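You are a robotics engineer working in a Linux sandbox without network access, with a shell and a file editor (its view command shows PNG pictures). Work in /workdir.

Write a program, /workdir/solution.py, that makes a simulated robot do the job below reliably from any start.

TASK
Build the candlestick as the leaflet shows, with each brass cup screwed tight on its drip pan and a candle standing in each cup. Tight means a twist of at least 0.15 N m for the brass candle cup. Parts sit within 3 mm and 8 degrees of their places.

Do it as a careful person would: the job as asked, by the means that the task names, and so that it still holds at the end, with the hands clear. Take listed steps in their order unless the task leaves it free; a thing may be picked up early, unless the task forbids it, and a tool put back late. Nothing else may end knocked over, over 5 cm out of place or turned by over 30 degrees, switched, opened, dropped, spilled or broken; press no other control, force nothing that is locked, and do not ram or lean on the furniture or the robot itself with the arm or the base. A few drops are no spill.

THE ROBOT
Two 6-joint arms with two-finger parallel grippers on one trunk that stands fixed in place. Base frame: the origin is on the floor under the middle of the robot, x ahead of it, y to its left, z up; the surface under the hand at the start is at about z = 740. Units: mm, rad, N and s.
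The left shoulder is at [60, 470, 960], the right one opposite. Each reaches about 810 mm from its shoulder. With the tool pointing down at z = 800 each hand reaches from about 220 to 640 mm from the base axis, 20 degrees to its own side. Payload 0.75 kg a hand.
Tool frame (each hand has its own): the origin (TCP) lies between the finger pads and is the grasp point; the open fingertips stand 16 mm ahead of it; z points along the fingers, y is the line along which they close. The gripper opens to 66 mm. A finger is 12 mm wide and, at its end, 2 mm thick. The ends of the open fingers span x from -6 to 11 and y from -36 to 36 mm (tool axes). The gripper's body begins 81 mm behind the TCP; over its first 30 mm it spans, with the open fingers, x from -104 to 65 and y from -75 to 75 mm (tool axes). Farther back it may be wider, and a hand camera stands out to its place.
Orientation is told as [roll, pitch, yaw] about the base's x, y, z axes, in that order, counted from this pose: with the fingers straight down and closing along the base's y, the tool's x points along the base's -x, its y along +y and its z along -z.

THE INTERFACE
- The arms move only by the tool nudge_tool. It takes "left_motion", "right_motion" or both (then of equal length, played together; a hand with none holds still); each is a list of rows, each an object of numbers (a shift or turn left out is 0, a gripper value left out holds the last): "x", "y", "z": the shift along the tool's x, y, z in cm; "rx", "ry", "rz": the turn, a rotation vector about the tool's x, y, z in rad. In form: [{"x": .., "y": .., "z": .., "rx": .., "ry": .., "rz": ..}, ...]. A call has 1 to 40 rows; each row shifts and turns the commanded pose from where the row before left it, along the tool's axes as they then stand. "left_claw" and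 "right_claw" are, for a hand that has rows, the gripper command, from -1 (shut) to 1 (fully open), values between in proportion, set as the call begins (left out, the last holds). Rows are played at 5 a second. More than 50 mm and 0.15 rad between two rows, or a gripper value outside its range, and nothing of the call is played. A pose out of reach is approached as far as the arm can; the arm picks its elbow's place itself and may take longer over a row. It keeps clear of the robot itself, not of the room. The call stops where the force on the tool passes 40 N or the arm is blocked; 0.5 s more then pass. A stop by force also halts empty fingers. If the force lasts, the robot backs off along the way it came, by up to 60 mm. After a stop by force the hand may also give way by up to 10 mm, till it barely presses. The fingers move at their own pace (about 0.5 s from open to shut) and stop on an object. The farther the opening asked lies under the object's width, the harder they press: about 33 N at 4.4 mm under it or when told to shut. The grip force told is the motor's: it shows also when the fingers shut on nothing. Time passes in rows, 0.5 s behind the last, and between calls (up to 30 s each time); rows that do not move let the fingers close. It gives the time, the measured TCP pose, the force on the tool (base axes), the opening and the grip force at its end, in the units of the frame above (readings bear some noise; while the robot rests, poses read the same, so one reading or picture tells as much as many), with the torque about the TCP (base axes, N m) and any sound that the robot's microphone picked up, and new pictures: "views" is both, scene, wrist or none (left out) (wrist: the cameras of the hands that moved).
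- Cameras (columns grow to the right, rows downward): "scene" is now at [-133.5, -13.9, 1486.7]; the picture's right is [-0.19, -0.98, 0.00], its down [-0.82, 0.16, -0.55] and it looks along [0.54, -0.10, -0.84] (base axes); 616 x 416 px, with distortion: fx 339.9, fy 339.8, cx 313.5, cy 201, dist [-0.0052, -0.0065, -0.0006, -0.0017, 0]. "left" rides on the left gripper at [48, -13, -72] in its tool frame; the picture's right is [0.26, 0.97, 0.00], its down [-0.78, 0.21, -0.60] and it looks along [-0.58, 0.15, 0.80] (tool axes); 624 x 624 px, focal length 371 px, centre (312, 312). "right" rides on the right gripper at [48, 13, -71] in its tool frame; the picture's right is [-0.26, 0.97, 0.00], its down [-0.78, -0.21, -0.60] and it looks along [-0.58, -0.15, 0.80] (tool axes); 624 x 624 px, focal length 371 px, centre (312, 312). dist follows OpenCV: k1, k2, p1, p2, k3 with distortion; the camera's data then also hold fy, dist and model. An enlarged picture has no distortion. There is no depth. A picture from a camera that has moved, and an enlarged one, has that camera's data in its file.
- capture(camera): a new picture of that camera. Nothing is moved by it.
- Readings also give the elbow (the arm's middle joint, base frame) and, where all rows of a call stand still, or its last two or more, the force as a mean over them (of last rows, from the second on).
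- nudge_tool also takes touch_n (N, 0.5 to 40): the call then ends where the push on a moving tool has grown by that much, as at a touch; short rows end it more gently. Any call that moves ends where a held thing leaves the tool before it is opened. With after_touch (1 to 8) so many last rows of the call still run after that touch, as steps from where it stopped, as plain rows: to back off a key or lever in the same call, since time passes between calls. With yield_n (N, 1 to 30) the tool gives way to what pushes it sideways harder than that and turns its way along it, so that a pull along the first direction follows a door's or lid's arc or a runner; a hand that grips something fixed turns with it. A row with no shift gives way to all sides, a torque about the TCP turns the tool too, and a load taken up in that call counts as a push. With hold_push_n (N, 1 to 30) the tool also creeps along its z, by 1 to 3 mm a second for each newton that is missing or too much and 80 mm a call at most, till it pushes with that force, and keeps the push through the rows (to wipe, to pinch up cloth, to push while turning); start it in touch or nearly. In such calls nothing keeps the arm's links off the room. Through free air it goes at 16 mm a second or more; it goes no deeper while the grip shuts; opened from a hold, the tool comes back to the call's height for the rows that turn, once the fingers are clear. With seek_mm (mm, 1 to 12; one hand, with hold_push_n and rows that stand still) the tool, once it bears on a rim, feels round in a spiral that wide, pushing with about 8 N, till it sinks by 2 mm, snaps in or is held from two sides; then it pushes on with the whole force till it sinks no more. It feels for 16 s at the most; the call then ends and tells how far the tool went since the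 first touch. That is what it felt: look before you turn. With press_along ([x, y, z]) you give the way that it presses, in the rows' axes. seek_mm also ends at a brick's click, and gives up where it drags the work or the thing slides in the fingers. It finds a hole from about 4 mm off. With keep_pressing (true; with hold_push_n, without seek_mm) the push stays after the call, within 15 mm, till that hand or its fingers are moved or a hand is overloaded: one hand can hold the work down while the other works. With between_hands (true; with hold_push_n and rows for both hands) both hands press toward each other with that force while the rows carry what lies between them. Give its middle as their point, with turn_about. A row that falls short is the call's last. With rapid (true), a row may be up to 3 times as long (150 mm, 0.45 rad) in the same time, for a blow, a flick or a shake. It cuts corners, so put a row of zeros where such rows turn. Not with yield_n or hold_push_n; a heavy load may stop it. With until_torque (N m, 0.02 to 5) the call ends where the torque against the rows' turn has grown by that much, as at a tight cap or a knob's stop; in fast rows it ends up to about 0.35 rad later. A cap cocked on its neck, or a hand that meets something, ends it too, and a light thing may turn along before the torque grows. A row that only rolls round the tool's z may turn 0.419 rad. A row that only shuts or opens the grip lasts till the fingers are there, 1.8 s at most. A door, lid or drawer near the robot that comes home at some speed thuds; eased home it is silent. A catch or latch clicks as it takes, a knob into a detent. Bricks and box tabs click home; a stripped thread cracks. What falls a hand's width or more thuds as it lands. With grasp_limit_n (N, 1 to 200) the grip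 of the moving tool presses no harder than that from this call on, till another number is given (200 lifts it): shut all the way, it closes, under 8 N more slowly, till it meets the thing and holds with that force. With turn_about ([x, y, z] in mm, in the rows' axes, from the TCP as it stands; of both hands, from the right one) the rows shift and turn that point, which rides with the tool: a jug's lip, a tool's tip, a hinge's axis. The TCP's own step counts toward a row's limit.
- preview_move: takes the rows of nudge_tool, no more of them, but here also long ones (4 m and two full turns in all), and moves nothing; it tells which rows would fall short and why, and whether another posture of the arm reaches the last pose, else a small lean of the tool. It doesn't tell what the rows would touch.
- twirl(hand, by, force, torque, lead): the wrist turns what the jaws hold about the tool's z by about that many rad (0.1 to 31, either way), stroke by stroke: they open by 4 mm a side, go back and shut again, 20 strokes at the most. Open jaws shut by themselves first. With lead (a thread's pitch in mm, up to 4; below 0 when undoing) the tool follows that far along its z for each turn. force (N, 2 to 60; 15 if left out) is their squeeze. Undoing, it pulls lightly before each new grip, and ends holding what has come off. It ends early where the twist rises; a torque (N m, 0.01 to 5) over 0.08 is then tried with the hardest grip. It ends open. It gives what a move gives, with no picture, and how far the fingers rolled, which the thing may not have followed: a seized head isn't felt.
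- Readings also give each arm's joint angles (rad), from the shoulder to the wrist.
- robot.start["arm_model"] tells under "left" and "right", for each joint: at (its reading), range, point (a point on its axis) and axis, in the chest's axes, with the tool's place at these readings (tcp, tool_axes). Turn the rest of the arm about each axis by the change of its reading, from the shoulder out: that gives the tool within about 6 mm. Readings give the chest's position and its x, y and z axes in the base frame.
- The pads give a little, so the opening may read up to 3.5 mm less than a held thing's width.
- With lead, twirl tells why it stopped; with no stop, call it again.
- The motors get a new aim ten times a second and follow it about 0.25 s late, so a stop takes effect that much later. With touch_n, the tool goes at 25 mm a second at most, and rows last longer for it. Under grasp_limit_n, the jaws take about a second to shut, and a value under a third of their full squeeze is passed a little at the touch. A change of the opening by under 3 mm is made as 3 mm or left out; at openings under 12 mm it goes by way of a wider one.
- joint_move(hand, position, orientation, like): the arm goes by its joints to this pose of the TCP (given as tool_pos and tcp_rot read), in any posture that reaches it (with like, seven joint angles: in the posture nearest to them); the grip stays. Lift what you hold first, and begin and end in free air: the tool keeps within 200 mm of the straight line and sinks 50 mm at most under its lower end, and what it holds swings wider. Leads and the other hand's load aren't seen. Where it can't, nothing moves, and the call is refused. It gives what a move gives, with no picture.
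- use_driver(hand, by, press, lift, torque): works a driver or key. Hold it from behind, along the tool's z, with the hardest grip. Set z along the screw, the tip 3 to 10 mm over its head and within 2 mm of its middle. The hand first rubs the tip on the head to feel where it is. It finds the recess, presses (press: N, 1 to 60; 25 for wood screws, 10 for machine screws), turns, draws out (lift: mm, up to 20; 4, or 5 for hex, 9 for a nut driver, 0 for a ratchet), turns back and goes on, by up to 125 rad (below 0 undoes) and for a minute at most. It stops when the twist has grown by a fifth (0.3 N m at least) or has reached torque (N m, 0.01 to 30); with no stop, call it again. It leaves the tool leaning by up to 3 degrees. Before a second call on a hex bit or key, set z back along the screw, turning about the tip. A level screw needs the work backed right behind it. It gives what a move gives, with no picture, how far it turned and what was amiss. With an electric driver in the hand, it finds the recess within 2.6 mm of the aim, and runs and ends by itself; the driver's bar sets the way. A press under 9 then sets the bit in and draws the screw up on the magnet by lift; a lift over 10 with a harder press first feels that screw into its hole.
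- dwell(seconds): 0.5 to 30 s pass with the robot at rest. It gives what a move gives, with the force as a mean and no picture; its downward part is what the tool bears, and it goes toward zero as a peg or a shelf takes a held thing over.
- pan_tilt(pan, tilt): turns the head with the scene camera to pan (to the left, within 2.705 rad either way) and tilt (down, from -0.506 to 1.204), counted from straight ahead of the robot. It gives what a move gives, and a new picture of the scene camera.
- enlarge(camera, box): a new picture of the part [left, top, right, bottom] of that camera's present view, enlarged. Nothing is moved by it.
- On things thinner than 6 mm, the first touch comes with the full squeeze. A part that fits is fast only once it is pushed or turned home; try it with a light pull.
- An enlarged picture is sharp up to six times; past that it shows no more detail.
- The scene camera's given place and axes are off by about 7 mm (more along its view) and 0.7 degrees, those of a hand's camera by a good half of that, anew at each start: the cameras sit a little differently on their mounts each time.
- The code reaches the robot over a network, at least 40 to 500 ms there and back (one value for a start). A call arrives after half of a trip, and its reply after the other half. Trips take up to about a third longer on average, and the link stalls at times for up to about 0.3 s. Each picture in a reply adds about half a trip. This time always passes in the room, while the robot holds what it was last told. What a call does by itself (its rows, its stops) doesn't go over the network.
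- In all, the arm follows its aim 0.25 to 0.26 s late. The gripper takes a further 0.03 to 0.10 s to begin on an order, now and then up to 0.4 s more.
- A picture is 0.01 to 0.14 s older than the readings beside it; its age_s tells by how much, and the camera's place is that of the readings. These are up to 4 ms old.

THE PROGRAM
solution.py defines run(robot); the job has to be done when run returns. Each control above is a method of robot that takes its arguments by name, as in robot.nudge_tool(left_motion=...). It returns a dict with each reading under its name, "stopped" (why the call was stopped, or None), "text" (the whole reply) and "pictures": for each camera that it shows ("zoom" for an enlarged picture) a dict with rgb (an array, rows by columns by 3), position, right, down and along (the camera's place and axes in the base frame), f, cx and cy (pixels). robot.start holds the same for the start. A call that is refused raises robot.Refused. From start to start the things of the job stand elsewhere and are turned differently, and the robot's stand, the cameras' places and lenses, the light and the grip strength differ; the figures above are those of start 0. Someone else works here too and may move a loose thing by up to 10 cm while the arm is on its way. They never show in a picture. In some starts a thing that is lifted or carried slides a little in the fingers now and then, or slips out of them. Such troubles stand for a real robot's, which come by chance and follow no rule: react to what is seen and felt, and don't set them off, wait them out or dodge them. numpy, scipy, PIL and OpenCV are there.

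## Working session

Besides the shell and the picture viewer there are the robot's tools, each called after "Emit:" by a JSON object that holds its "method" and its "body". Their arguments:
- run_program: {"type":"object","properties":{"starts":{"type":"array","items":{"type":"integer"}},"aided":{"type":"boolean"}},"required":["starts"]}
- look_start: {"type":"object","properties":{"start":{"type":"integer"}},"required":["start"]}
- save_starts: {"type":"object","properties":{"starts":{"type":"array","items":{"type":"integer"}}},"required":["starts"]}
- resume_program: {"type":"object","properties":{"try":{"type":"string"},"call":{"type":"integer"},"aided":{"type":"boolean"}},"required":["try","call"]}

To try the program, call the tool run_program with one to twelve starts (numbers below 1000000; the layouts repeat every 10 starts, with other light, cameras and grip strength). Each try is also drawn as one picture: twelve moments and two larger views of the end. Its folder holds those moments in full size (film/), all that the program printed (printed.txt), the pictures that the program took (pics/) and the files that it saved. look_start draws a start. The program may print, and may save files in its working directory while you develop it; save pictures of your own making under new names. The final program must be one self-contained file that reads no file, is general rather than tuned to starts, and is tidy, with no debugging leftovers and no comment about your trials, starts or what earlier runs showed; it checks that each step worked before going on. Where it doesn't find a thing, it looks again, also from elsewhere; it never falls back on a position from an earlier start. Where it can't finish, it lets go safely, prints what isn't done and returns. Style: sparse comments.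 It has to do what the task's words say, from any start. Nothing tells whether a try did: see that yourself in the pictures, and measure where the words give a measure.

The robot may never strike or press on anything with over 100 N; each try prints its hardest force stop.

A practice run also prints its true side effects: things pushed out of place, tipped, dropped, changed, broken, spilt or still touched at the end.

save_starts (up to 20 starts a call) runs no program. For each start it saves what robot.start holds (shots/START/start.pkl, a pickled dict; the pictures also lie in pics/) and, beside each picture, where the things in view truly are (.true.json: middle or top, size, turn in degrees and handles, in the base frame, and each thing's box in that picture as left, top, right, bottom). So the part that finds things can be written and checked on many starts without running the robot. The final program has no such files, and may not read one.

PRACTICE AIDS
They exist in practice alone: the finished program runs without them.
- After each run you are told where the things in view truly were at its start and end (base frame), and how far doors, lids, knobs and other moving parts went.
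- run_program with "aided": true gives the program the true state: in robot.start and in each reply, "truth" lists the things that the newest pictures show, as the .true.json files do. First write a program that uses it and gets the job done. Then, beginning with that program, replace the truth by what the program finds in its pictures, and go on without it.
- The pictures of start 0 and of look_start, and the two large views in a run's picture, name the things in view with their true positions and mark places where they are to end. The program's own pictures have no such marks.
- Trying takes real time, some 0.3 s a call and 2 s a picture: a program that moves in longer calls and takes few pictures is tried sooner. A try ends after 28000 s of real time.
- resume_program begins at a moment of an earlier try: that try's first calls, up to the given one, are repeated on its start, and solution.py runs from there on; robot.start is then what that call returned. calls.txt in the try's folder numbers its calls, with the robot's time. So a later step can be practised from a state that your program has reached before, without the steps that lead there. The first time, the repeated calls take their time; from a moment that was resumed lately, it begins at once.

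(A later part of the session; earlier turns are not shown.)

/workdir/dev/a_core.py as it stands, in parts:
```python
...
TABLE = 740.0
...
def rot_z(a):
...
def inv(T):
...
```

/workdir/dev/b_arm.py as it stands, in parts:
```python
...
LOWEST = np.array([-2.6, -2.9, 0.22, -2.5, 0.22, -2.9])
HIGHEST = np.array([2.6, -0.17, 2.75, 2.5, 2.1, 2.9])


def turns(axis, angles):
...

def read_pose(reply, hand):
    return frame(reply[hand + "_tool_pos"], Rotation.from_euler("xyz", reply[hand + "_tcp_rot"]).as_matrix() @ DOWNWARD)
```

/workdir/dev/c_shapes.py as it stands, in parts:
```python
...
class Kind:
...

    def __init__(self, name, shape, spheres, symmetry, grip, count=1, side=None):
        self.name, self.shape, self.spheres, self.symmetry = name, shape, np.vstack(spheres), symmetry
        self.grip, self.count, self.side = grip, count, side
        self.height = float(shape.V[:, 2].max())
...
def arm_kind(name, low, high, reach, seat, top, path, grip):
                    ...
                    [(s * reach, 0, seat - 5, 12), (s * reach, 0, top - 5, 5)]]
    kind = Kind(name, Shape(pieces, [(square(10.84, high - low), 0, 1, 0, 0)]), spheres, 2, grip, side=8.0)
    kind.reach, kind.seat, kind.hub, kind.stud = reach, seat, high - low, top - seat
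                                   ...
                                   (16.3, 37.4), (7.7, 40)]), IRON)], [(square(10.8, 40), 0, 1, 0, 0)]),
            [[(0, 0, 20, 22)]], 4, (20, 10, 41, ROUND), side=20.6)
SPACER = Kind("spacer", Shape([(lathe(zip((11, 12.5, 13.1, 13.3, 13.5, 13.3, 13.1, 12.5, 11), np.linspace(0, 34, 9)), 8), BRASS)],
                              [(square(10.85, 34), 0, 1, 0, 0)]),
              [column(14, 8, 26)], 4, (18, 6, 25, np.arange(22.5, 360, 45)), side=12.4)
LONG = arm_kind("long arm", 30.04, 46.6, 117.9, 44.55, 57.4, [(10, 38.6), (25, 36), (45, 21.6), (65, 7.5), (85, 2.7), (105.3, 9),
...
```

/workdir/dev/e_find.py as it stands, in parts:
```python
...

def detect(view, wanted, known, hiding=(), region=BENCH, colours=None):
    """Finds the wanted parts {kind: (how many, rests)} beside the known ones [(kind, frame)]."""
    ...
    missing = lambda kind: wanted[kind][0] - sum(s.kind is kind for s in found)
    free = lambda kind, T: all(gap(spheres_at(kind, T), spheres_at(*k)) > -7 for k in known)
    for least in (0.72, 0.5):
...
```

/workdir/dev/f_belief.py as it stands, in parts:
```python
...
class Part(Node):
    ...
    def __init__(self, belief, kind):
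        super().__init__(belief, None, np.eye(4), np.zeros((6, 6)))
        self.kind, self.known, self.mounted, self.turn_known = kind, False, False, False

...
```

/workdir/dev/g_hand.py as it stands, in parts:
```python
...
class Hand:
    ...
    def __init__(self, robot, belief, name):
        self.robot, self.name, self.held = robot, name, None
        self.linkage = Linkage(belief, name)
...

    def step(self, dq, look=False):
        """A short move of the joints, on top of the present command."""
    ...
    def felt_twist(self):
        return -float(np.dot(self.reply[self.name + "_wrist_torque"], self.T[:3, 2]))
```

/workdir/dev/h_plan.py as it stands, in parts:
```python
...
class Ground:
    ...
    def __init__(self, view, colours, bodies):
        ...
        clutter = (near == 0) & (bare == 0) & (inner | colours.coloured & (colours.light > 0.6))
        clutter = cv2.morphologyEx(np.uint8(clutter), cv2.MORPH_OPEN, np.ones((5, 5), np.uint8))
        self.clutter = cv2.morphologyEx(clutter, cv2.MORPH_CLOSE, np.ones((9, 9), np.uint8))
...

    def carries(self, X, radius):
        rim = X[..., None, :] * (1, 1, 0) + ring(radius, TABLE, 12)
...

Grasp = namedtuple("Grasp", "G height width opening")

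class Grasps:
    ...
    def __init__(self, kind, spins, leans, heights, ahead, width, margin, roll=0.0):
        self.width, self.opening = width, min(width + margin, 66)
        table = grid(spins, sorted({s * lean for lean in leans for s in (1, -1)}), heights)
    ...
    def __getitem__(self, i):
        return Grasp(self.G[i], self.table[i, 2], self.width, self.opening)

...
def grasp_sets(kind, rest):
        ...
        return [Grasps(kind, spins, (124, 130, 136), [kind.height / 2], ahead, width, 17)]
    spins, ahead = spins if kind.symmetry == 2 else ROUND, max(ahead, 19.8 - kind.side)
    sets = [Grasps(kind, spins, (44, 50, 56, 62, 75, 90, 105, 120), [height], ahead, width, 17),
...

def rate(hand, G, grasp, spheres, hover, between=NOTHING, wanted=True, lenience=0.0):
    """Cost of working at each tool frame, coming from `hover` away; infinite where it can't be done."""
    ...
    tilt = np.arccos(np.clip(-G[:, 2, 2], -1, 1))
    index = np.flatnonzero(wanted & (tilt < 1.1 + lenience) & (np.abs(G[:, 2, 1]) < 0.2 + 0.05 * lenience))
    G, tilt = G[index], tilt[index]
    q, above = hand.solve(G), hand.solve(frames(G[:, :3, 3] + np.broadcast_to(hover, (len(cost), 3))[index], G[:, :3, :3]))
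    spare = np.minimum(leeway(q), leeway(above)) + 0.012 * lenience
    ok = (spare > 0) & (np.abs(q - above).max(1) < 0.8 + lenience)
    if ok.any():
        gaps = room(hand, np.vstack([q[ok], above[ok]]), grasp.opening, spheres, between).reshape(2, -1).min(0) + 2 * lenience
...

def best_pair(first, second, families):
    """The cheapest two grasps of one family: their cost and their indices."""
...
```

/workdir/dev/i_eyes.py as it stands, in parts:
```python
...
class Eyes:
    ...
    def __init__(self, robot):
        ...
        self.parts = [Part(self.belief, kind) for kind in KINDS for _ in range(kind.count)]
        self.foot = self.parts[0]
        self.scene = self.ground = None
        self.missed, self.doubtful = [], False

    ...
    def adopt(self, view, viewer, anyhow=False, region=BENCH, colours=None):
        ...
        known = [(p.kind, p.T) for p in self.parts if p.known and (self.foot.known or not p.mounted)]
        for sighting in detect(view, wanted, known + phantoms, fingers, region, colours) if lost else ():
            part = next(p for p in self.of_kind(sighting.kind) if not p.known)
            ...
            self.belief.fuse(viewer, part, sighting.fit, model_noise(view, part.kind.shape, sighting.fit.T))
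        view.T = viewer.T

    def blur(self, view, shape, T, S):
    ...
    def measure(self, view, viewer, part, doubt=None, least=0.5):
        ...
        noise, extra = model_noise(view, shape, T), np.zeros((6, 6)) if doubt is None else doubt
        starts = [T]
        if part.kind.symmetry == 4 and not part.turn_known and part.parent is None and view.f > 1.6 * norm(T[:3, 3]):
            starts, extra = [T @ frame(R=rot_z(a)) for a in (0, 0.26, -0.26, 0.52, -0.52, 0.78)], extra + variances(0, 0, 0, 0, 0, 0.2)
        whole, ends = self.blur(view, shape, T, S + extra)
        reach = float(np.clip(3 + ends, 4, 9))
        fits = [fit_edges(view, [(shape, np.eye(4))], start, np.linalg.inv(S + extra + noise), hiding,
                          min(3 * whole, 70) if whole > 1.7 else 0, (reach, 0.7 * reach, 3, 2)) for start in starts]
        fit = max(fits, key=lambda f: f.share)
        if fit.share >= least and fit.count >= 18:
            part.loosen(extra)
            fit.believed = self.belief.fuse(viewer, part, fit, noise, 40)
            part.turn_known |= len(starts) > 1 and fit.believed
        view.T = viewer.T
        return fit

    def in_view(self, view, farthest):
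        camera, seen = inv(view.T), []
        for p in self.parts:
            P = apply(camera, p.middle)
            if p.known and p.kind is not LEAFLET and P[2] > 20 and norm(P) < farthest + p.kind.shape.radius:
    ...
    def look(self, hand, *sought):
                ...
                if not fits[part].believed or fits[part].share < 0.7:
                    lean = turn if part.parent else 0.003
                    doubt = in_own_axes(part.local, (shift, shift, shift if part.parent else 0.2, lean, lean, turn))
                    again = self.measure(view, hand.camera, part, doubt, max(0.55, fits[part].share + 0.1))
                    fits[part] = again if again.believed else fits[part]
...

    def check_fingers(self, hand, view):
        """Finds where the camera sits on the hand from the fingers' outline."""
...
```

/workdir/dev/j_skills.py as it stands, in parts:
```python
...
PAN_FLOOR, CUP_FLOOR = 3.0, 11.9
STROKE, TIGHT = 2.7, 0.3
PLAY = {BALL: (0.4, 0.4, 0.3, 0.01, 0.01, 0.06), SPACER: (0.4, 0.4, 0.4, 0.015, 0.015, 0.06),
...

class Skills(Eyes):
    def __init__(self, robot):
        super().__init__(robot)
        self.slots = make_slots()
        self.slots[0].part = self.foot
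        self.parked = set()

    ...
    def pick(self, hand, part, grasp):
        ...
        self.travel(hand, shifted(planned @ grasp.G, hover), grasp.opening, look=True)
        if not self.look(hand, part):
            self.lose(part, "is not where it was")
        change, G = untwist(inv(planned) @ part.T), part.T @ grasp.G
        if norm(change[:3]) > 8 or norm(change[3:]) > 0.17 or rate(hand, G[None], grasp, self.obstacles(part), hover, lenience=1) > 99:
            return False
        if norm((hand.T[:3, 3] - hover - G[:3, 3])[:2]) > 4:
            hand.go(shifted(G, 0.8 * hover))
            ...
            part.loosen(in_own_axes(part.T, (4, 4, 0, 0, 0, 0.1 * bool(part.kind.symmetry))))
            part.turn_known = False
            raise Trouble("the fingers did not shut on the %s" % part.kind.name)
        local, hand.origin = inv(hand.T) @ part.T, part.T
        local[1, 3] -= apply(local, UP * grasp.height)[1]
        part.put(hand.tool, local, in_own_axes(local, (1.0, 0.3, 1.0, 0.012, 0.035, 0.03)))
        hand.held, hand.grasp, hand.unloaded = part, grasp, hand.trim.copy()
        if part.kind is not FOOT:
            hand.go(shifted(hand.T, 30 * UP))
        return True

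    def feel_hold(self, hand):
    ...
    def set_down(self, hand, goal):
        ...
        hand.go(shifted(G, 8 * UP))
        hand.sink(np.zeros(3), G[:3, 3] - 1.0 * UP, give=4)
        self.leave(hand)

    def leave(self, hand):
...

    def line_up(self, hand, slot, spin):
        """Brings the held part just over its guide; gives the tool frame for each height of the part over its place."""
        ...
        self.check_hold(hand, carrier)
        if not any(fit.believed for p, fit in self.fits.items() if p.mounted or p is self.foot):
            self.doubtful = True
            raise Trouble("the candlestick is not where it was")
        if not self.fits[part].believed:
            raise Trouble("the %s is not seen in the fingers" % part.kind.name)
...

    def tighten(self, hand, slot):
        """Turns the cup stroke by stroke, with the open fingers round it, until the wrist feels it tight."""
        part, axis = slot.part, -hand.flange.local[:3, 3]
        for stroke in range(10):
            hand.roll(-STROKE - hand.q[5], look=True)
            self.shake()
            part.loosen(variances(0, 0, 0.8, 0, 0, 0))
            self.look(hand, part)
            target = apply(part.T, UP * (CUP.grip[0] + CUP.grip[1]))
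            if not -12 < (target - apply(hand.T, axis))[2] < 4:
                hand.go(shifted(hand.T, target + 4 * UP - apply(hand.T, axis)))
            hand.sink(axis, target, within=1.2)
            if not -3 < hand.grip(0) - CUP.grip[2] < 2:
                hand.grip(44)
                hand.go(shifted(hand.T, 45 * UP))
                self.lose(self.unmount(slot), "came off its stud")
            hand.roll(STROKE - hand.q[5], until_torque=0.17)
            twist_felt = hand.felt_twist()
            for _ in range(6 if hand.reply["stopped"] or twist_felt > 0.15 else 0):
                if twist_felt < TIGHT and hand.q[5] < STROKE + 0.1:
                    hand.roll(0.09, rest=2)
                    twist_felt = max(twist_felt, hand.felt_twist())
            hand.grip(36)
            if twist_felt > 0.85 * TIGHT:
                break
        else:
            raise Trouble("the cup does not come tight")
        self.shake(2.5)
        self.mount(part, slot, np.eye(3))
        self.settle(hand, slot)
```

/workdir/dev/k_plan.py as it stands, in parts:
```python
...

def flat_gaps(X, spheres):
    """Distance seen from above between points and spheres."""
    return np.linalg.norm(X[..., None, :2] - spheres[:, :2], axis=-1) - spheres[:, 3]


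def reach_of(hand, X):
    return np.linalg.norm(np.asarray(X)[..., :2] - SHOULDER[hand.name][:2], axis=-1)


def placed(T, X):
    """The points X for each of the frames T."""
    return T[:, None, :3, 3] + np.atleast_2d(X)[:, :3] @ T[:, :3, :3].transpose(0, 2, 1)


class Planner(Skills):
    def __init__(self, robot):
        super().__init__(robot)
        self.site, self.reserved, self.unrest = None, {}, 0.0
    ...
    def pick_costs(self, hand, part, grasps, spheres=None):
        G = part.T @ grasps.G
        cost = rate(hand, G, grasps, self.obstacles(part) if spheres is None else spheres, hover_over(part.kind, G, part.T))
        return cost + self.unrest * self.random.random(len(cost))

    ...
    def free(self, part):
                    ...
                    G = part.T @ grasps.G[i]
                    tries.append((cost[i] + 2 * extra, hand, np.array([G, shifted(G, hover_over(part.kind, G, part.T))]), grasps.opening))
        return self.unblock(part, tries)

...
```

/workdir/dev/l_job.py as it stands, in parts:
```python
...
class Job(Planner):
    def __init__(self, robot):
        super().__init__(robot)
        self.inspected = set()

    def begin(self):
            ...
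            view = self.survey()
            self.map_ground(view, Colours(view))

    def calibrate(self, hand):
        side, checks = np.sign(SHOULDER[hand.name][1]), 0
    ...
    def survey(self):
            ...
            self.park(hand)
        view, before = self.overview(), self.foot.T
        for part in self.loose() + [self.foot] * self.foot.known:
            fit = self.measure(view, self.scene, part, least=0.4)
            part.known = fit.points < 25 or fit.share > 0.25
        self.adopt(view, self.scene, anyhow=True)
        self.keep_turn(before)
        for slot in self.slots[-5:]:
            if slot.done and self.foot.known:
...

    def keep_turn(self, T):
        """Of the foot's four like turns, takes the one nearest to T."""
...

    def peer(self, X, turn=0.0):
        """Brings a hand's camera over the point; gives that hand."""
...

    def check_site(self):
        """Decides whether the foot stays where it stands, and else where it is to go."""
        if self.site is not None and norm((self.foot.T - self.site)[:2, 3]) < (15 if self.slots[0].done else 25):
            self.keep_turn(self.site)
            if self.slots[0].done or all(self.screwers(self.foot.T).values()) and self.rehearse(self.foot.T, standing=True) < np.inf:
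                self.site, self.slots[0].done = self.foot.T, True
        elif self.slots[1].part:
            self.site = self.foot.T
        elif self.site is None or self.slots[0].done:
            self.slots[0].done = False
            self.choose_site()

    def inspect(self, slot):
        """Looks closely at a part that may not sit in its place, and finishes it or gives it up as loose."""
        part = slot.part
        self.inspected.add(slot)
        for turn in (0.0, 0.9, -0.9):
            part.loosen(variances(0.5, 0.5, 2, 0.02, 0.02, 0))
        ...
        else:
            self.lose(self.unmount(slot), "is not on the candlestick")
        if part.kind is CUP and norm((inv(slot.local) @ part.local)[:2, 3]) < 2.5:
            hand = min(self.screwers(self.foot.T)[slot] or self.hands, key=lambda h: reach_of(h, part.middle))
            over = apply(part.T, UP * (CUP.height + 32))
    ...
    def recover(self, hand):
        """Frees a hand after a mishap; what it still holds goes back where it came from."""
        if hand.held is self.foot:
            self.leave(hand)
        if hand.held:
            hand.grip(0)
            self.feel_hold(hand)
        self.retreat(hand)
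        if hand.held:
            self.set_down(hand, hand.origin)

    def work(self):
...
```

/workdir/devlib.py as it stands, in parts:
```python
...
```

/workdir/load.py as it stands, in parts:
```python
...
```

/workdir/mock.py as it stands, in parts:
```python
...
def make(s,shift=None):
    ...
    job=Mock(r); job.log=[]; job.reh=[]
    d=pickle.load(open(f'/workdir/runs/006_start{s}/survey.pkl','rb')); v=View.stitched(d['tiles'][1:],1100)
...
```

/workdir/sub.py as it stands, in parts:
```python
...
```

View /workdir/m.png

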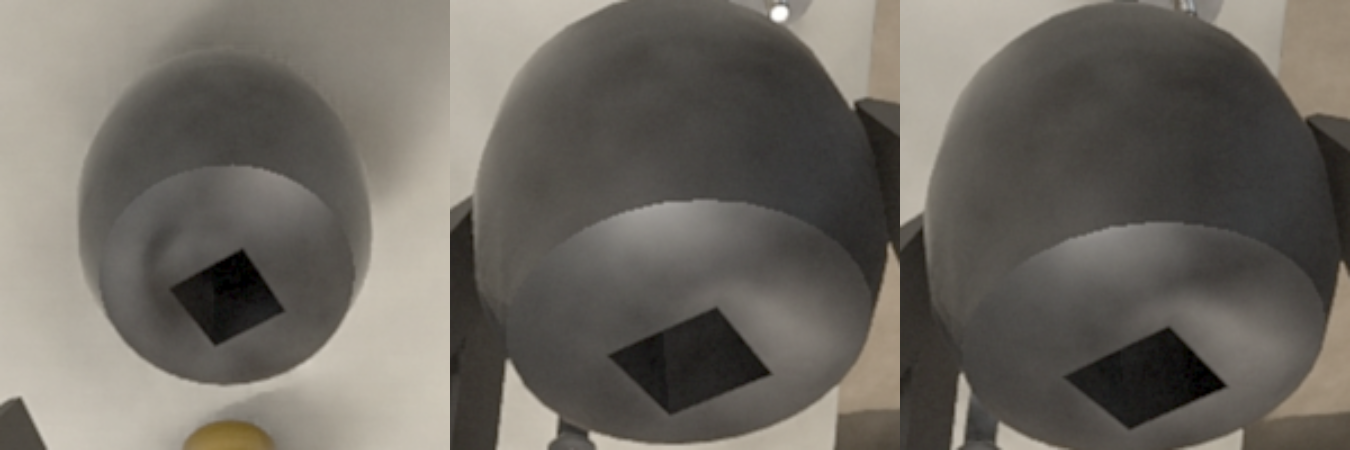

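```bash
cd /workdir; rm -rf dev_bak2; cp -r dev dev_bak2; cat > e1.py <<'E'
from sub import *
sub('dev/b_arm.py',('''def read_pose(''','''def strain(q, mass):
    """The moment of the arm and its load on the shoulder, in kg m."""
    fore = q[..., 1] + q[..., 2]
    outward = np.cos(fore) * np.cos(q[..., 4]) - np.sin(fore) * np.sin(q[..., 4]) * np.cos(q[..., 3])
    return (0.601 + 0.306 * mass) * np.cos(q[..., 1]) + (0.353 + 0.3 * mass) * np.cos(fore) + (0.058 + 0.205 * mass) * outward


def read_pose('''),
('''HIGHEST = np.array([2.6, -0.17, 2.75, 2.5, 2.1, 2.9])
''','''HIGHEST = np.array([2.6, -0.17, 2.75, 2.5, 2.1, 2.9])
STRENGTH, STRAIN_PER_MM = 1.06, 0.0014
'''))
sub('dev/c_shapes.py',('grip, count=1, side=None):','grip, count=1, side=None, mass=0.03):'),
('self.grip, self.count, self.side = grip, count, side','self.grip, self.count, self.side, self.mass = grip, count, side, mass'),
('spheres, 2, grip, side=8.0)','spheres, 2, grip, side=8.0, mass=0.29)'),('side=20.6)','side=20.6, mass=0.29)'),('side=12.4)','side=12.4, mass=0.11)'))
sub('dev/g_hand.py',('''self.robot, self.name, self.held = robot, name, None''','''self.robot, self.name, self.held, self.strength = robot, name, None, STRENGTH'''),
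('''    def step(self, dq, look=False):''','''    def ease(self):
        """Takes back the part of the command that presses on something."""
        self.play(self.rows_to(forward(self.name, self.q + self.lead(self.q, self.side))) + [{"z": 0.0}])

    def step(self, dq, look=False):'''),
('self.T[:3, 2]))','read_pose(self.reply, self.name)[:3, 2]))'))
sub('dev/h_plan.py',('"G height width opening")','"G height width opening mass")'),
('self.width, self.opening = width, min(width + margin, 66)','self.width, self.opening, self.mass = width, min(width + margin, 66), kind.mass'),
('self.width, self.opening)','self.width, self.opening, self.mass)'),
('max(ahead, 19.8 - kind.side)','max(ahead, 21.3 - kind.side)'),
('wanted=True, lenience=0.0):','wanted=True, lenience=0.0, lifting=True):'),
('''    index = np.flatnonzero(wanted & (tilt < 1.1 + lenience) & (np.abs(G[:, 2, 1]) < 0.2 + 0.05 * lenience))
''','''    tips = G[:, 2, 3] - TABLE - np.abs(G[:, 2, :3]) @ (5, grasp.opening / 2, 16) + 2 * lenience
    index = np.flatnonzero(wanted & (tilt < 1.1 + lenience) & (np.abs(G[:, 2, 1]) < 0.2 + 0.05 * lenience) & (tips > 1))
'''),
('''< 0.8 + lenience)
''','''< 0.8 + lenience) & (lifting * strain(q, grasp.mass) < hand.strength)
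'''),
('''def best_pair(''','''def overload(hand, G, grasp):
    """How much nearer to the shoulder the part has to be, for the arm to lift it."""
    excess = strain(hand.solve(G), grasp.mass) - hand.strength
    return np.where(excess > 0, 12 + excess / STRAIN_PER_MM, 0)


def best_pair('''),
('''    def carries(self''','''    def block(self, X):
        cv2.circle(self.clutter, tuple(int(c) for c in self.view.project(X * (1, 1, 0) + UP * (TABLE + 5))), 22, 1, -1)

    def carries(self'''))

sub('dev/j_skills.py',('STROKE, TIGHT = 2.7, 0.3','STROKE, TIGHT = 2.7, 0.26'),
('''class Skills(Eyes):''','''def flat_gaps(X, spheres):
    """Distance seen from above between points and spheres."""
    return np.linalg.norm(X[..., None, :2] - spheres[:, :2], axis=-1) - spheres[:, 3]


def slideway(hand, part, spheres):
    """The shift that brings a part on the table 1 mm nearer to the shoulder, and how many of those are free."""
    own, inward, ways = part.spheres, unit((SHOULDER[hand.name] - part.middle) * (1, 1, 0)), []
    spheres = np.vstack([spheres[flat_gaps(part.middle, spheres) < 300], [0, 0, 0, 1]])
    for turn in (0, 0.35, -0.35, 0.7, -0.7):
        way = rot_z(turn) @ inward / np.cos(turn)
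        gaps = (flat_gaps(own[:, :3] + np.arange(0, 111, 10)[:, None, None] * way, spheres).min(2) - own[:, 3]).min(1)
        ways.append((way, 10 * np.cumprod(gaps[1:] > min(10, gaps[0] - 1)).sum()))
    return max(ways, key=lambda w: w[1])


class Skills(Eyes):'''),
('''        if not self.look(hand, part):
            self.lose(part, "is not where it was")
        change, G = untwist(inv(planned) @ part.T), part.T @ grasp.G
        if norm(change[:3]) > 8 or norm(change[3:]) > 0.17 or rate(hand, G[None], grasp, self.obstacles(part), hover, lenience=1) > 99:
            return False
''','''        if not self.look_for(hand, part):
            self.lose(part, "is not where it was")
        change, G, spheres = untwist(inv(planned) @ part.T), part.T @ grasp.G, self.obstacles(part)
        if norm(change[:3]) > 8 or norm(change[3:]) > 0.17 or rate(hand, G[None], grasp, spheres, hover, lenience=1, lifting=False) > 99:
            return False
        slide = overload(hand, G, grasp)
        if slide:
            way, free = slideway(hand, part, spheres)
            slide = way * min(slide, free)
'''),
('''        local, hand.origin = inv(hand.T) @ part.T, part.T
''','''        local, hand.origin = inv(hand.T) @ part.T, shifted(part.T, slide)
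'''),
('''        if part.kind is not FOOT:
            hand.go(shifted(hand.T, 30 * UP))
        return True
''','''        if np.any(slide):
            hand.go(shifted(hand.T, slide), 0.2, free=False)
        if part.kind is not FOOT:
            level = hand.T[2, 3]
            hand.go(shifted(hand.T, 30 * UP), 0.5 - part.kind.mass)
            if hand.T[2, 3] < level + 8:
                hand.strength -= 0.03
                raise Trouble("the %s hand does not lift the %s" % (hand.name, part.kind.name))
        return True
'''),
('''        hand.sink(np.zeros(3), G[:3, 3] - 1.0 * UP, give=4)
        self.leave(hand)
''','''        if not hand.sink(np.zeros(3), G[:3, 3] + (0.5 if rest_of(goal) == LYING else -1.0) * UP, give=4):
            if hand.T[2, 3] > G[2, 3] + 5 and goal is not hand.origin:
                self.ground.block(goal[:3, 3])
                raise Trouble("something lies where the %s was to go" % part.kind.name)
            hand.ease()
        self.leave(hand)
'''),
('''        if not self.look(hand, part):
            self.lose(part, "did not stay''','''        if not self.look_for(hand, part):
            self.lose(part, "did not stay'''),
('''        if not any(fit.believed for p, fit in self.fits.items() if p.mounted or p is self.foot):
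            self.doubtful = True
            raise Trouble("the candlestick is not where it was")
''','''        self.check_candlestick()
'''),
('''    def line_up(self''','''    def check_candlestick(self):
        """Makes sure that the last look has shown the candlestick, and its arms above all, where they should be."""
        built = [fit for p, fit in self.fits.items() if p.mounted or p is self.foot]
        arms = [fit for p, fit in self.fits.items() if p.mounted and p.kind not in (BALL, SPACER)]
        points = sum(fit.points for fit in arms)
        if not any(fit.believed for fit in built) or points > 60 and sum(fit.count for fit in arms) < 0.45 * points:
            self.doubtful = True
            raise Trouble("the candlestick is not where it was")

    def line_up(self'''),
(between('dev/j_skills.py','    def tighten(self',None),'''    def tighten(self, hand, slot):
        """Turns the cup stroke by stroke, with the open fingers round it, until the wrist feels it tight."""
        part, axis = slot.part, -hand.flange.local[:3, 3]
        for _ in range(10):
            hand.roll(-STROKE - hand.q[5], look=True)
            self.shake()
            part.loosen(variances(0, 0, 0.8, 0, 0, 0))
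            if not self.look(hand, part):
                self.doubtful = True
                raise Trouble("the cup is not seen on its stud")
            target = apply(part.T, UP * (CUP.grip[0] + CUP.grip[1]))
            if not -12 < (target - apply(hand.T, axis))[2] < 4:
                hand.go(shifted(hand.T, target + 4 * UP - apply(hand.T, axis)))
            hand.sink(axis, target, within=1.2)
            if not -3 < hand.grip(0) - CUP.grip[2] < 2:
                hand.grip(44)
                raise Trouble("the fingers did not shut on the cup")
            felt = self.stroke(hand, axis)
            hand.grip(36)
            if felt > 0.85 * TIGHT:
                break
        else:
            raise Trouble("the cup does not come tight")
        self.shake(2.5)
        self.mount(part, slot, np.eye(3))
        self.settle(hand, slot)

    def stroke(self, hand, axis):
        """Gives the most twist felt. Near the seat it goes in small steps, as pads that slip would push the cup aside."""
        start, felt, small, loaded = apply(hand.T, axis), 0.0, 0, 0
        for _ in range(24):
            if felt > TIGHT or loaded > 8 or hand.q[5] > STROKE - 0.05 or norm((apply(hand.T, axis) - start)[:2]) > 7:
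                break
            if small > 0 or felt > 0.13:
                hand.roll(0.12, rest=2)
                small, loaded = small - 1, loaded + (felt > 0.13)
            else:
                hand.roll(STROKE - hand.q[5], 0.5, until_torque=0.08)
                small = 4
            felt = max(felt, hand.felt_twist())
        return felt
'''))

sub('dev/k_plan.py',(between('dev/k_plan.py','def flat_gaps','def reach_of'),''),
('''        G = part.T @ grasps.G
        cost = rate(hand, G, grasps, self.obstacles(part) if spheres is None else spheres, hover_over(part.kind, G, part.T))
''','''        G, spheres = part.T @ grasps.G, self.obstacles(part) if spheres is None else spheres
        cost = rate(hand, G, grasps, spheres, hover_over(part.kind, G, part.T), lifting=False)
        slide = overload(hand, G, grasps) * np.isfinite(cost)
        if slide.any():
            way, free = slideway(hand, part, spheres)
            after = rate(hand, frames(G[:, :3, 3] + slide[:, None] * way, G[:, :3, :3]), grasps, spheres, 30 * UP, wanted=(0 < slide) & (slide <= free))
            cost = np.where(slide > 0, np.maximum(cost, after) + 0.7 + slide / 50, cost)
'''),
('''                    tries.append((cost[i] + 2 * extra, hand, np.array([G, shifted(G, hover_over(part.kind, G, part.T))]), grasps.opening))
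''','''                    slide = overload(hand, G, grasps) * unit((SHOULDER[hand.name] - part.middle) * (1, 1, 0))
                    way = np.array([G, shifted(G, hover_over(part.kind, G, part.T)), shifted(G, 1.2 * slide)])
                    tries.append((cost[i] + 2 * extra, hand, way, grasps.opening))
'''))

sub('dev/i_eyes.py',
(between('dev/i_eyes.py','        starts = [T]','        view.T = viewer.T\n        return fit'),'''        whole, ends = self.blur(view, shape, T, S + extra)
        reach = float(np.clip(3 + ends, 4, 9))
        fitted = lambda start, cov: fit_edges(view, [(shape, np.eye(4))], start, np.linalg.inv(cov + noise), hiding,
                                              min(3 * whole, 70) if whole > 1.7 else 0, (reach, 0.7 * reach, 3, 2))
        fit = fitted(T, S + extra)
        if part.kind.symmetry == 4 and not part.mounted and view.f > 1.6 * norm(T[:3, 3]):
            unsure = part is self.foot and not part.turn_known and self.slots[2].part is None
            if unsure or part is not self.foot and fit.share < 0.9:
                loose = extra + variances(0, 0, 0, 0, 0, 0.2)
                turned = max((fitted(T @ frame(R=rot_z(a)), S + loose) for a in (0, 0.26, -0.26, 0.52, -0.52, 0.78)), key=lambda f: f.share)
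                if unsure or turned.share > fit.share + 0.06:
                    fit, extra, part.turn_known = turned, loose, turned.share >= least
        if fit.share >= least and fit.count >= 18:
            part.loosen(extra)
            fit.believed = self.belief.fuse(viewer, part, fit, noise, 40)
'''),
('''                    lean = turn if part.parent else 0.003
                    doubt = in_own_axes(part.local, (shift, shift, shift if part.parent else 0.2, lean, lean, turn))
''','''                    rocks = part.kind is CUP and rest_of(part.T) == LYING
                    lean, rise = (turn, shift) if part.parent else (turn, shift / 3) if rocks else (0.003, 0.2)
                    doubt = in_own_axes(part.local, (shift, shift, rise, lean, lean, turn))
'''),
('''    def check_fingers(''','''    def look_for(self, hand, part):
        """Looks at a part on the table; where it is not as expected, or was seen only from afar, it is sought afresh."""
        seen = self.look(hand, part)
        if (not seen or part.vague) and not (part is self.foot and self.slots[1].part):
            before, X = part.T, part.middle
            part.known = False
            self.adopt(self.view, hand.camera, True, np.clip([X[:2] - 140, X[:2] + 140], *BENCH))
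            if seen and not part.known:
                part.known = True
            elif part.known and part is self.foot:
                self.keep_turn(before)
            seen, part.vague = part.known, False
        return seen

    def keep_turn(self, T):
        """Of the foot's four like turns, takes the one nearest to T."""
        quarter = np.pi / 2 * np.round(heading(self.foot.T[:3, :3].T @ T[:3, 0]) / (np.pi / 2))
        if quarter and self.foot.known:
            self.foot.lay(self.foot.T @ frame(R=rot_z(quarter)), 2.0, 0.05)

    def find_candlestick(self, view, colours):
        """Looks for the foot with all that is on it as one thing, within a quarter turn of where it was."""
        base = frame(self.foot.T[:3, 3], rot_z(np.pi / 2))
        built = [(p.kind, inv(base) @ p.T) for p in self.parts if p.mounted or p is self.foot]
        shape = Shape([(apply(T, kind.shape.V[a:b]), stuff) for kind, T in built for a, b, stuff in kind.shape.pieces])
        whole = Kind("candlestick", shape, [spheres_at(*b) for b in built], 2, None)
        for sighting in detect(view, {whole: (1, [UPRIGHT])}, [], (), base[:2, 3] + [[-130], [130]], colours):
            move = untwist(inv(base) @ sighting.T)
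            if norm(move[:2]) > 4 or abs(move[5]) > 0.04:
                self.foot.lay(sighting.T @ inv(base) @ self.foot.T, 3.0, 0.03)

    def check_fingers('''),
('''            part.turn_known = False
            self.belief.fuse(''','''            part.turn_known, part.vague = False, anyhow and viewer is self.scene
            self.belief.fuse('''),
('''        self.foot = self.parts[0]
''','''        self.slots = make_slots()
        self.foot = self.slots[0].part = self.parts[0]
'''))
sub('dev/j_skills.py',('''        self.slots = make_slots()
        self.slots[0].part = self.foot
''',''))
sub('dev/f_belief.py',('self.kind, self.known, self.mounted, self.turn_known = kind, False, False, False','self.kind, self.known, self.mounted = kind, False, False\n        self.turn_known = self.vague = False'))
sub('dev/l_job.py',(between('dev/l_job.py','    def keep_turn','    def peer'),''),
('''        view, before = self.overview(), self.foot.T
        for part in self.loose() + [self.foot] * self.foot.known:
''','''        view, before, armed = self.overview(), self.foot.T, bool(self.slots[2].part)
        colours = Colours(view)
        if armed:
            self.find_candlestick(view, colours)
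        for part in self.loose() + [self.foot] * (self.foot.known and not armed):
'''),
('''        self.adopt(view, self.scene, anyhow=True)
        self.keep_turn(before)
''','''        self.adopt(view, self.scene, True, colours=colours)
        if not armed:
            self.keep_turn(before)
'''),
('''        else:
            self.lose(self.unmount(slot), "is not on the candlestick")
''','''        else:
            self.check_candlestick()
            self.lose(self.unmount(slot), "is not on the candlestick")
'''),
('''        if hand.held is self.foot:
            self.leave(hand)
        if hand.held:
            hand.grip(0)
            self.feel_hold(hand)
''','''        if hand.held:
            hand.grip(0)
            self.feel_hold(hand)
        if hand.held and (hand.held is self.foot or norm((hand.held.T - hand.origin)[:3, 3]) < 9):
            hand.ease()
            self.leave(hand)
'''))
E
python3 e1.py; cat > d8.py <<'E'
exec(open('/workdir/mock.py').read().split('if __na'+'me')[0])
import devlib; devlib.G=globals(); ROBOT=None
job=devlib.load('runs/021_start8/c249.pkl')
for h in job.hands: h.strength=STRENGTH
plan=Planner.plan; L=[]; IM=[topview(job)]
def lp(self):
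    m=plan(self)
    if not m: IM.append(topview(self))
    L.append(f"{m.hand.name[0]}:{m.part.kind.name[:3]}{'~' if rest_of(m.part.T) else ''}{'*' if m.slot else ''}" if m else 'STUCK'); return m
Planner.plan=lp
print(job.rehearse(job.foot.T,standing=True),' '.join(L)); print(job.screwers(job.foot.T).values())
cv2.imwrite('m.png',np.hstack(IM))
E
python3 d8.py
```

```text
Traceback (most recent call last):
  File "/workdir/d8.py", line 3, in <module>
    job=devlib.load('runs/021_start8/c249.pkl')
  File "/workdir/devlib.py", line 13, in load
    def load(f): return pickle.load(open(f,'rb'))
                        ~~~~~~~~~~~^^^^^^^^^^^^^^
TypeError: Grasp.__new__() missing 1 required positional argument: 'mass'
```

```bash
cd /workdir; python3 - <<'E'
from sub import *
sub('devlib.py',("def load(f): return pickle.load(open(f,'rb'))","""def load(f):
    G['Grasp'].__new__.__defaults__=(0.03,)
    o=pickle.load(open(f,'rb')); job=o[0] if isinstance(o,tuple) else o
    for h in job.hands: h.__dict__.setdefault('strength',G['STRENGTH'])
    for p in job.parts: p.__dict__.setdefault('vague',False)
    return o"""))
E
python3 d8.py
```

```text
inf r:bal* l:lon* r:spa* l:sho* l:pan* l:pan* l:pan* l:pan* STUCK
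dict_values([[<__main__.Hand object at 0x7f49f72c3b10>], [<__main__.Hand object at 0x7f49f71581a0>, <__main__.Hand object at 0x7f49f72c3b10>], [<__main__.Hand object at 0x7f49f71581a0>], [<__main__.Hand object at 0x7f49f72c3b10>], [<__main__.Hand object at 0x7f49f72c3b10>]])
```

View /workdir/m.png

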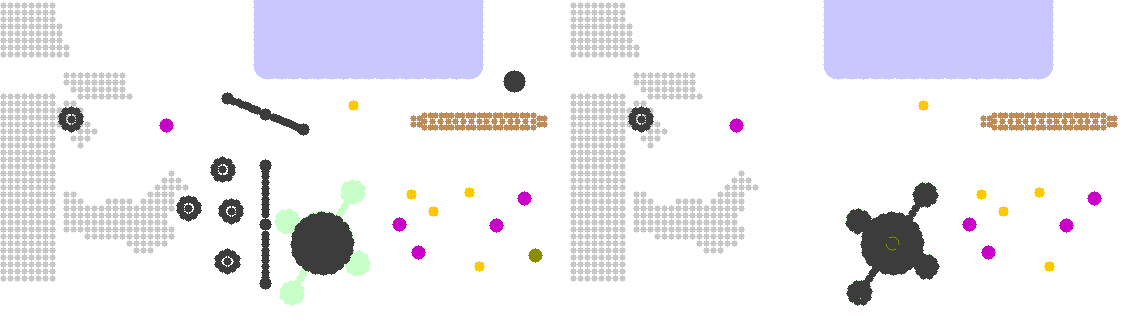

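```bash
cd /workdir; cat > eg.py <<'E'
exec(open('/workdir/mock.py').read().split('if __na'+'me')[0])
ims=[]
for s in map(int,sys.argv[1:]):
    job=make(s); d=pickle.load(open(f'/workdir/runs/006_start{s}/survey.pkl','rb')); v=View.stitched(d['tiles'][1:],1100); g=job.ground; v.T=job.scene.T
    c=Colours(v); covered=v.silhouette(job.bodies(job.scene))
    L=c.light.astype(np.float32); mg=cv2.morphologyEx(L,cv2.MORPH_GRADIENT,np.ones((3,3),np.uint8))/np.maximum(L,.5)
    inner=cv2.erode(g.top,np.ones((21,21),np.uint8))>0
    e=(mg>0.12)&inner&(cv2.dilate(covered|g.clutter,np.ones((15,15),np.uint8))==0)
    im=v.rgb.copy(); im[g.clutter>0]=im[g.clutter>0]*.6+(100,0,0); im[cv2.dilate(np.uint8(e),np.ones((3,3),np.uint8))>0]=(0,255,0)
    im=cv2.resize(im,(900,360),interpolation=cv2.INTER_AREA); cv2.putText(im,str(s),(5,20),0,.7,(255,255,0),2); ims.append(im)
cv2.imwrite('m.png',np.vstack([np.hstack(ims[i:i+2]) for i in range(0,len(ims),2)])[...,::-1])
E
python3 eg.py 0 1 2 3 4 5 6 7 8 9
```

```text
(no output)
```

View /workdir/m.png

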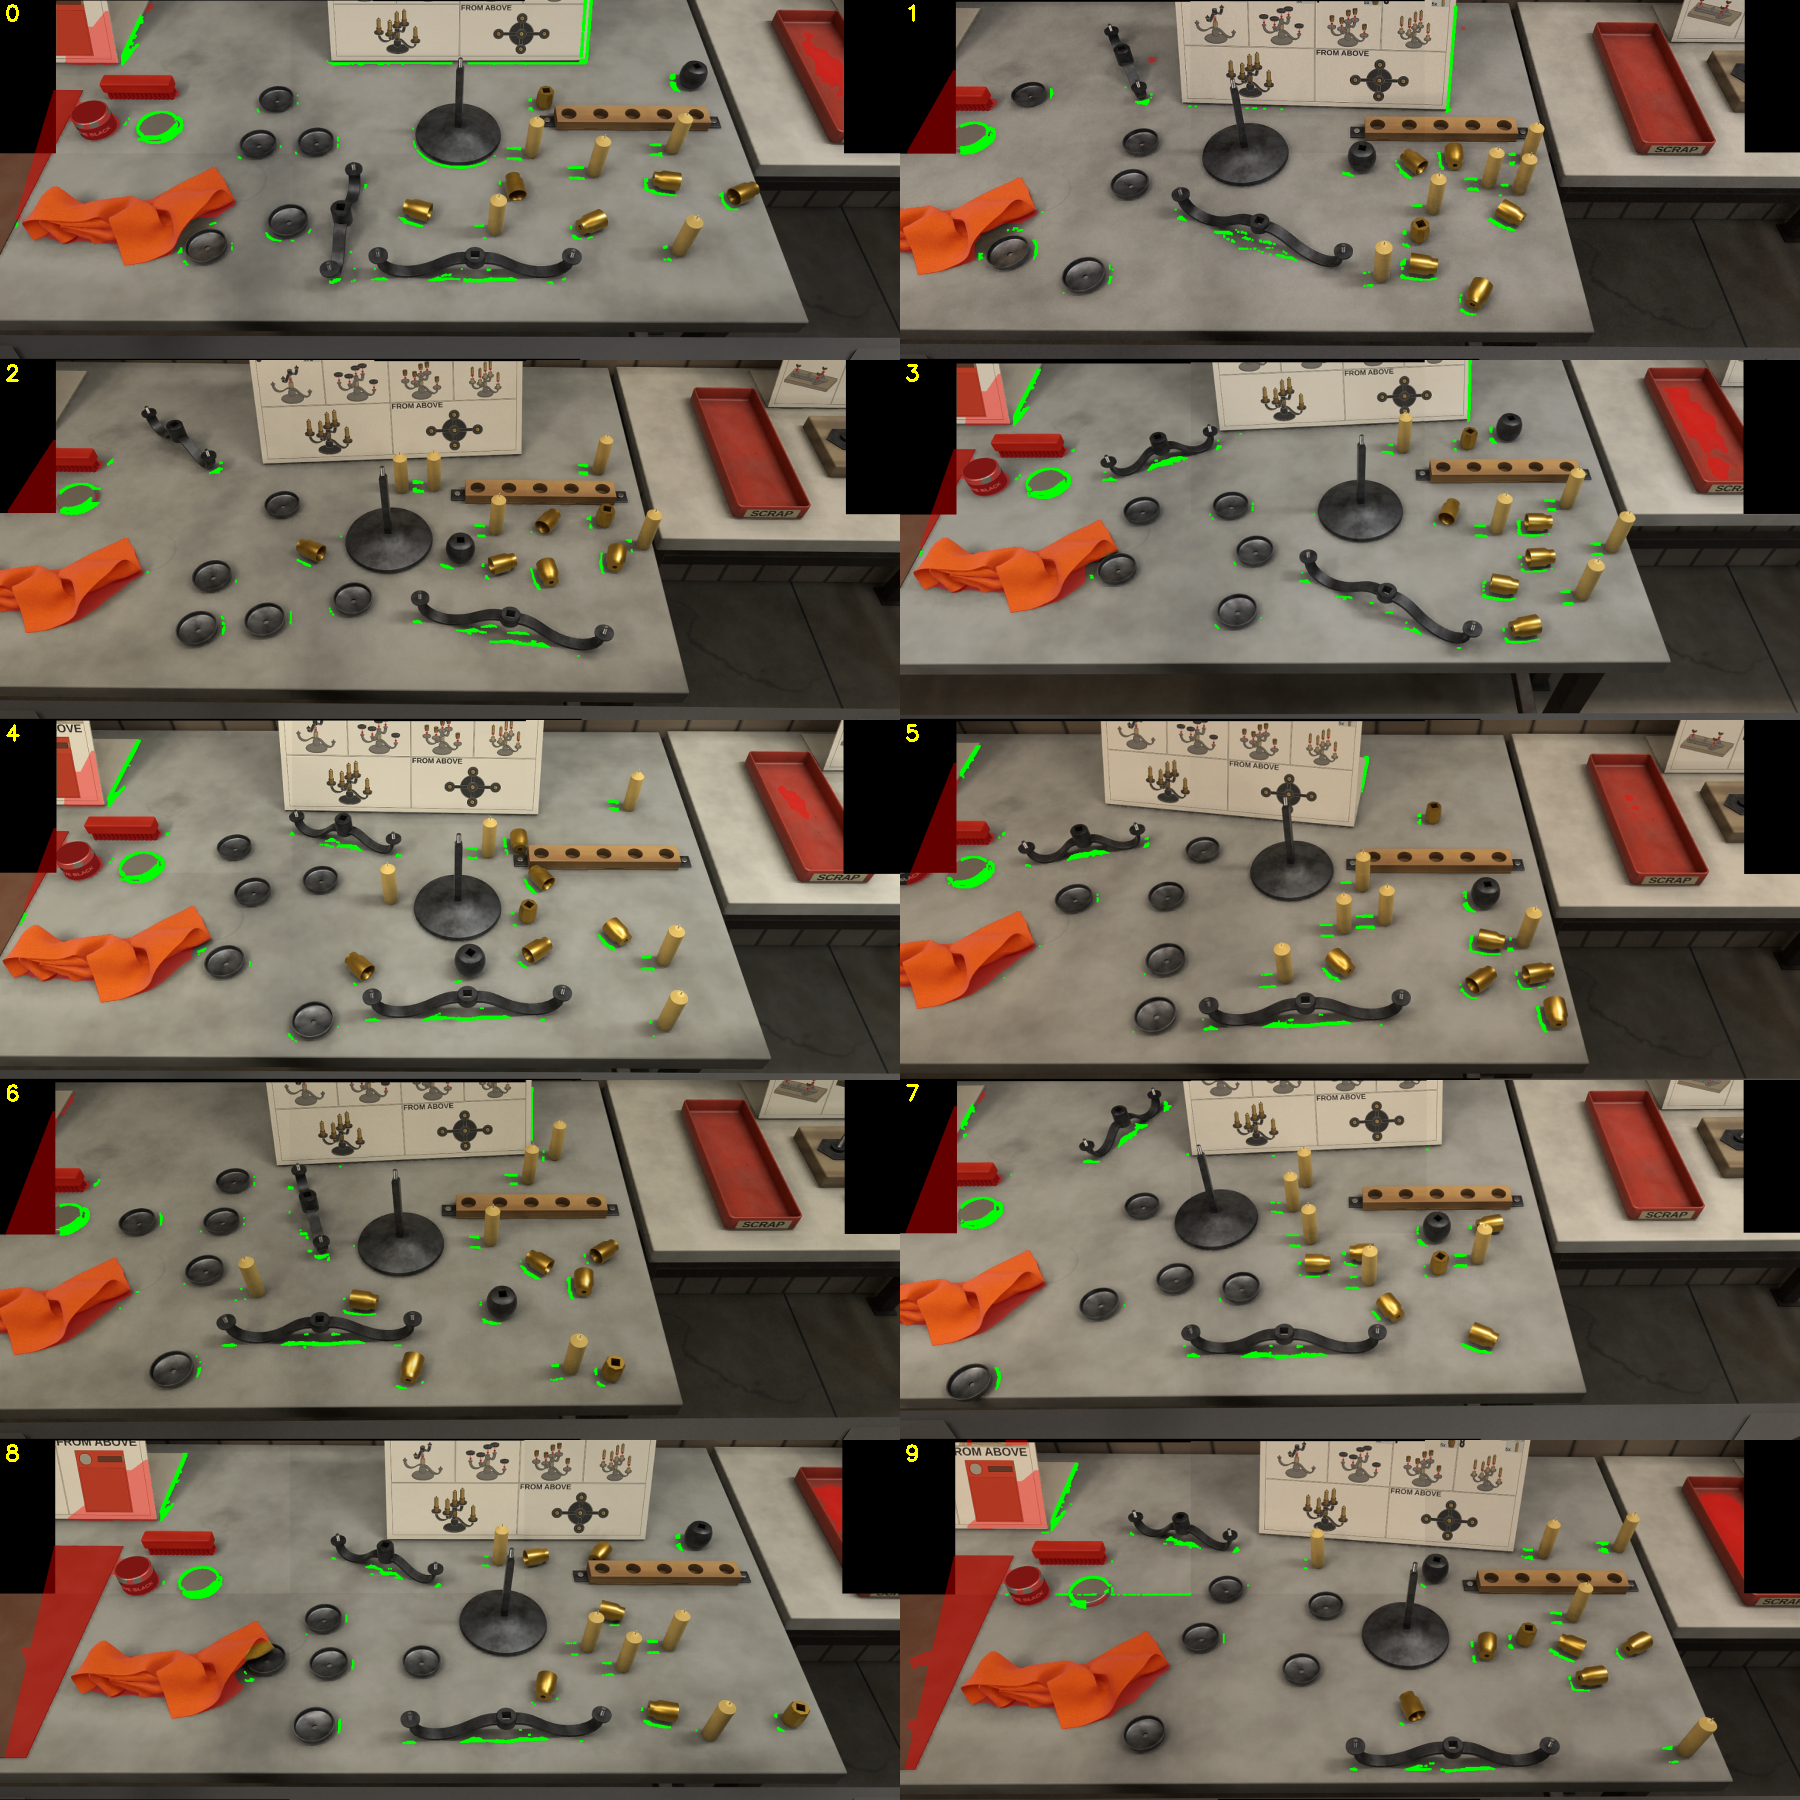

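```bash
cd /workdir; python3 - <<'E'
from sub import *
sub('dev/h_plan.py',('''        clutter = cv2.morphologyEx(np.uint8(clutter), cv2.MORPH_OPEN''','''        rims = cv2.morphologyEx(np.log(colours.light + 0.1), cv2.MORPH_GRADIENT, np.ones((3, 3), np.uint8)) > 0.12
        rims &= (cv2.erode(self.top, np.ones((21, 21), np.uint8)) > 0) & (cv2.dilate(covered, np.ones((61, 61), np.uint8)) == 0)
        rims &= cv2.dilate(np.uint8(clutter & (colours.coloured | (colours.light < 0.3))), np.ones((15, 15), np.uint8)) == 0
        clutter |= cv2.morphologyEx(np.uint8(rims), cv2.MORPH_CLOSE, np.ones((45, 45), np.uint8)) > 0
        clutter = cv2.morphologyEx(np.uint8(clutter), cv2.MORPH_OPEN'''))
sub('dev/e_find.py',('def detect(view, wanted, known, hiding=(), region=BENCH, colours=None):','def detect(view, wanted, known, hiding=(), region=BENCH, colours=None, barred=lambda X: False):'),
('free = lambda kind, T: all(','free = lambda kind, T: not barred(apply(T, kind.shape.middle)) and all('))
sub('dev/i_eyes.py',('''        for sighting in detect(view, wanted, known + phantoms, fingers, region, colours) if lost else ():''','''        cluttered = lambda X: self.begun and self.ground.marked(self.ground.clutter, X)
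        for sighting in detect(view, wanted, known + phantoms, fingers, region, colours, cluttered) if lost else ():'''),
('self.missed, self.doubtful = [], False','self.missed, self.doubtful, self.begun = [], False, False'))
sub('dev/l_job.py',('''            self.map_ground(view, Colours(view))
''','''            self.map_ground(view, Colours(view))
        self.begun = True
'''),
(between('dev/l_job.py','    def check_site','    def inspect'),'''    def check_site(self):
        """Decides whether the foot stays where it stands, and else where it is to go."""
        foot_slot = self.slots[0]
        if self.slots[1].part:
            self.site = self.foot.T
        elif self.site is None or foot_slot.done and norm((self.foot.T - self.site)[:2, 3]) > 15:
            foot_slot.done = False
            self.choose_site()
        elif not foot_slot.done and self.dragged:
            self.keep_turn(self.site)
            able = all(self.screwers(self.foot.T).values())
            if able and (self.dragged > 2 or self.rehearse(self.foot.T, standing=True) < np.inf):
                self.site, foot_slot.done = self.foot.T, True
            elif norm((self.foot.T - self.site)[:2, 3]) < 10:
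                self.choose_site()

'''),
('''        self.inspected = set()
''','''        self.inspected, self.dragged = set(), 0
'''),
('''        self.leave(hand)

    def check_site''','''        self.dragged += 1
        self.leave(hand)

    def check_site'''))
sub('devlib.py',("    return o","    job.__dict__.setdefault('begun',True); job.__dict__.setdefault('dragged',0)\n    return o"))
E
python3 gv.py 0 1 2 3 4 5 6 7 8 9 >/dev/null
```

```text
(no output)
```

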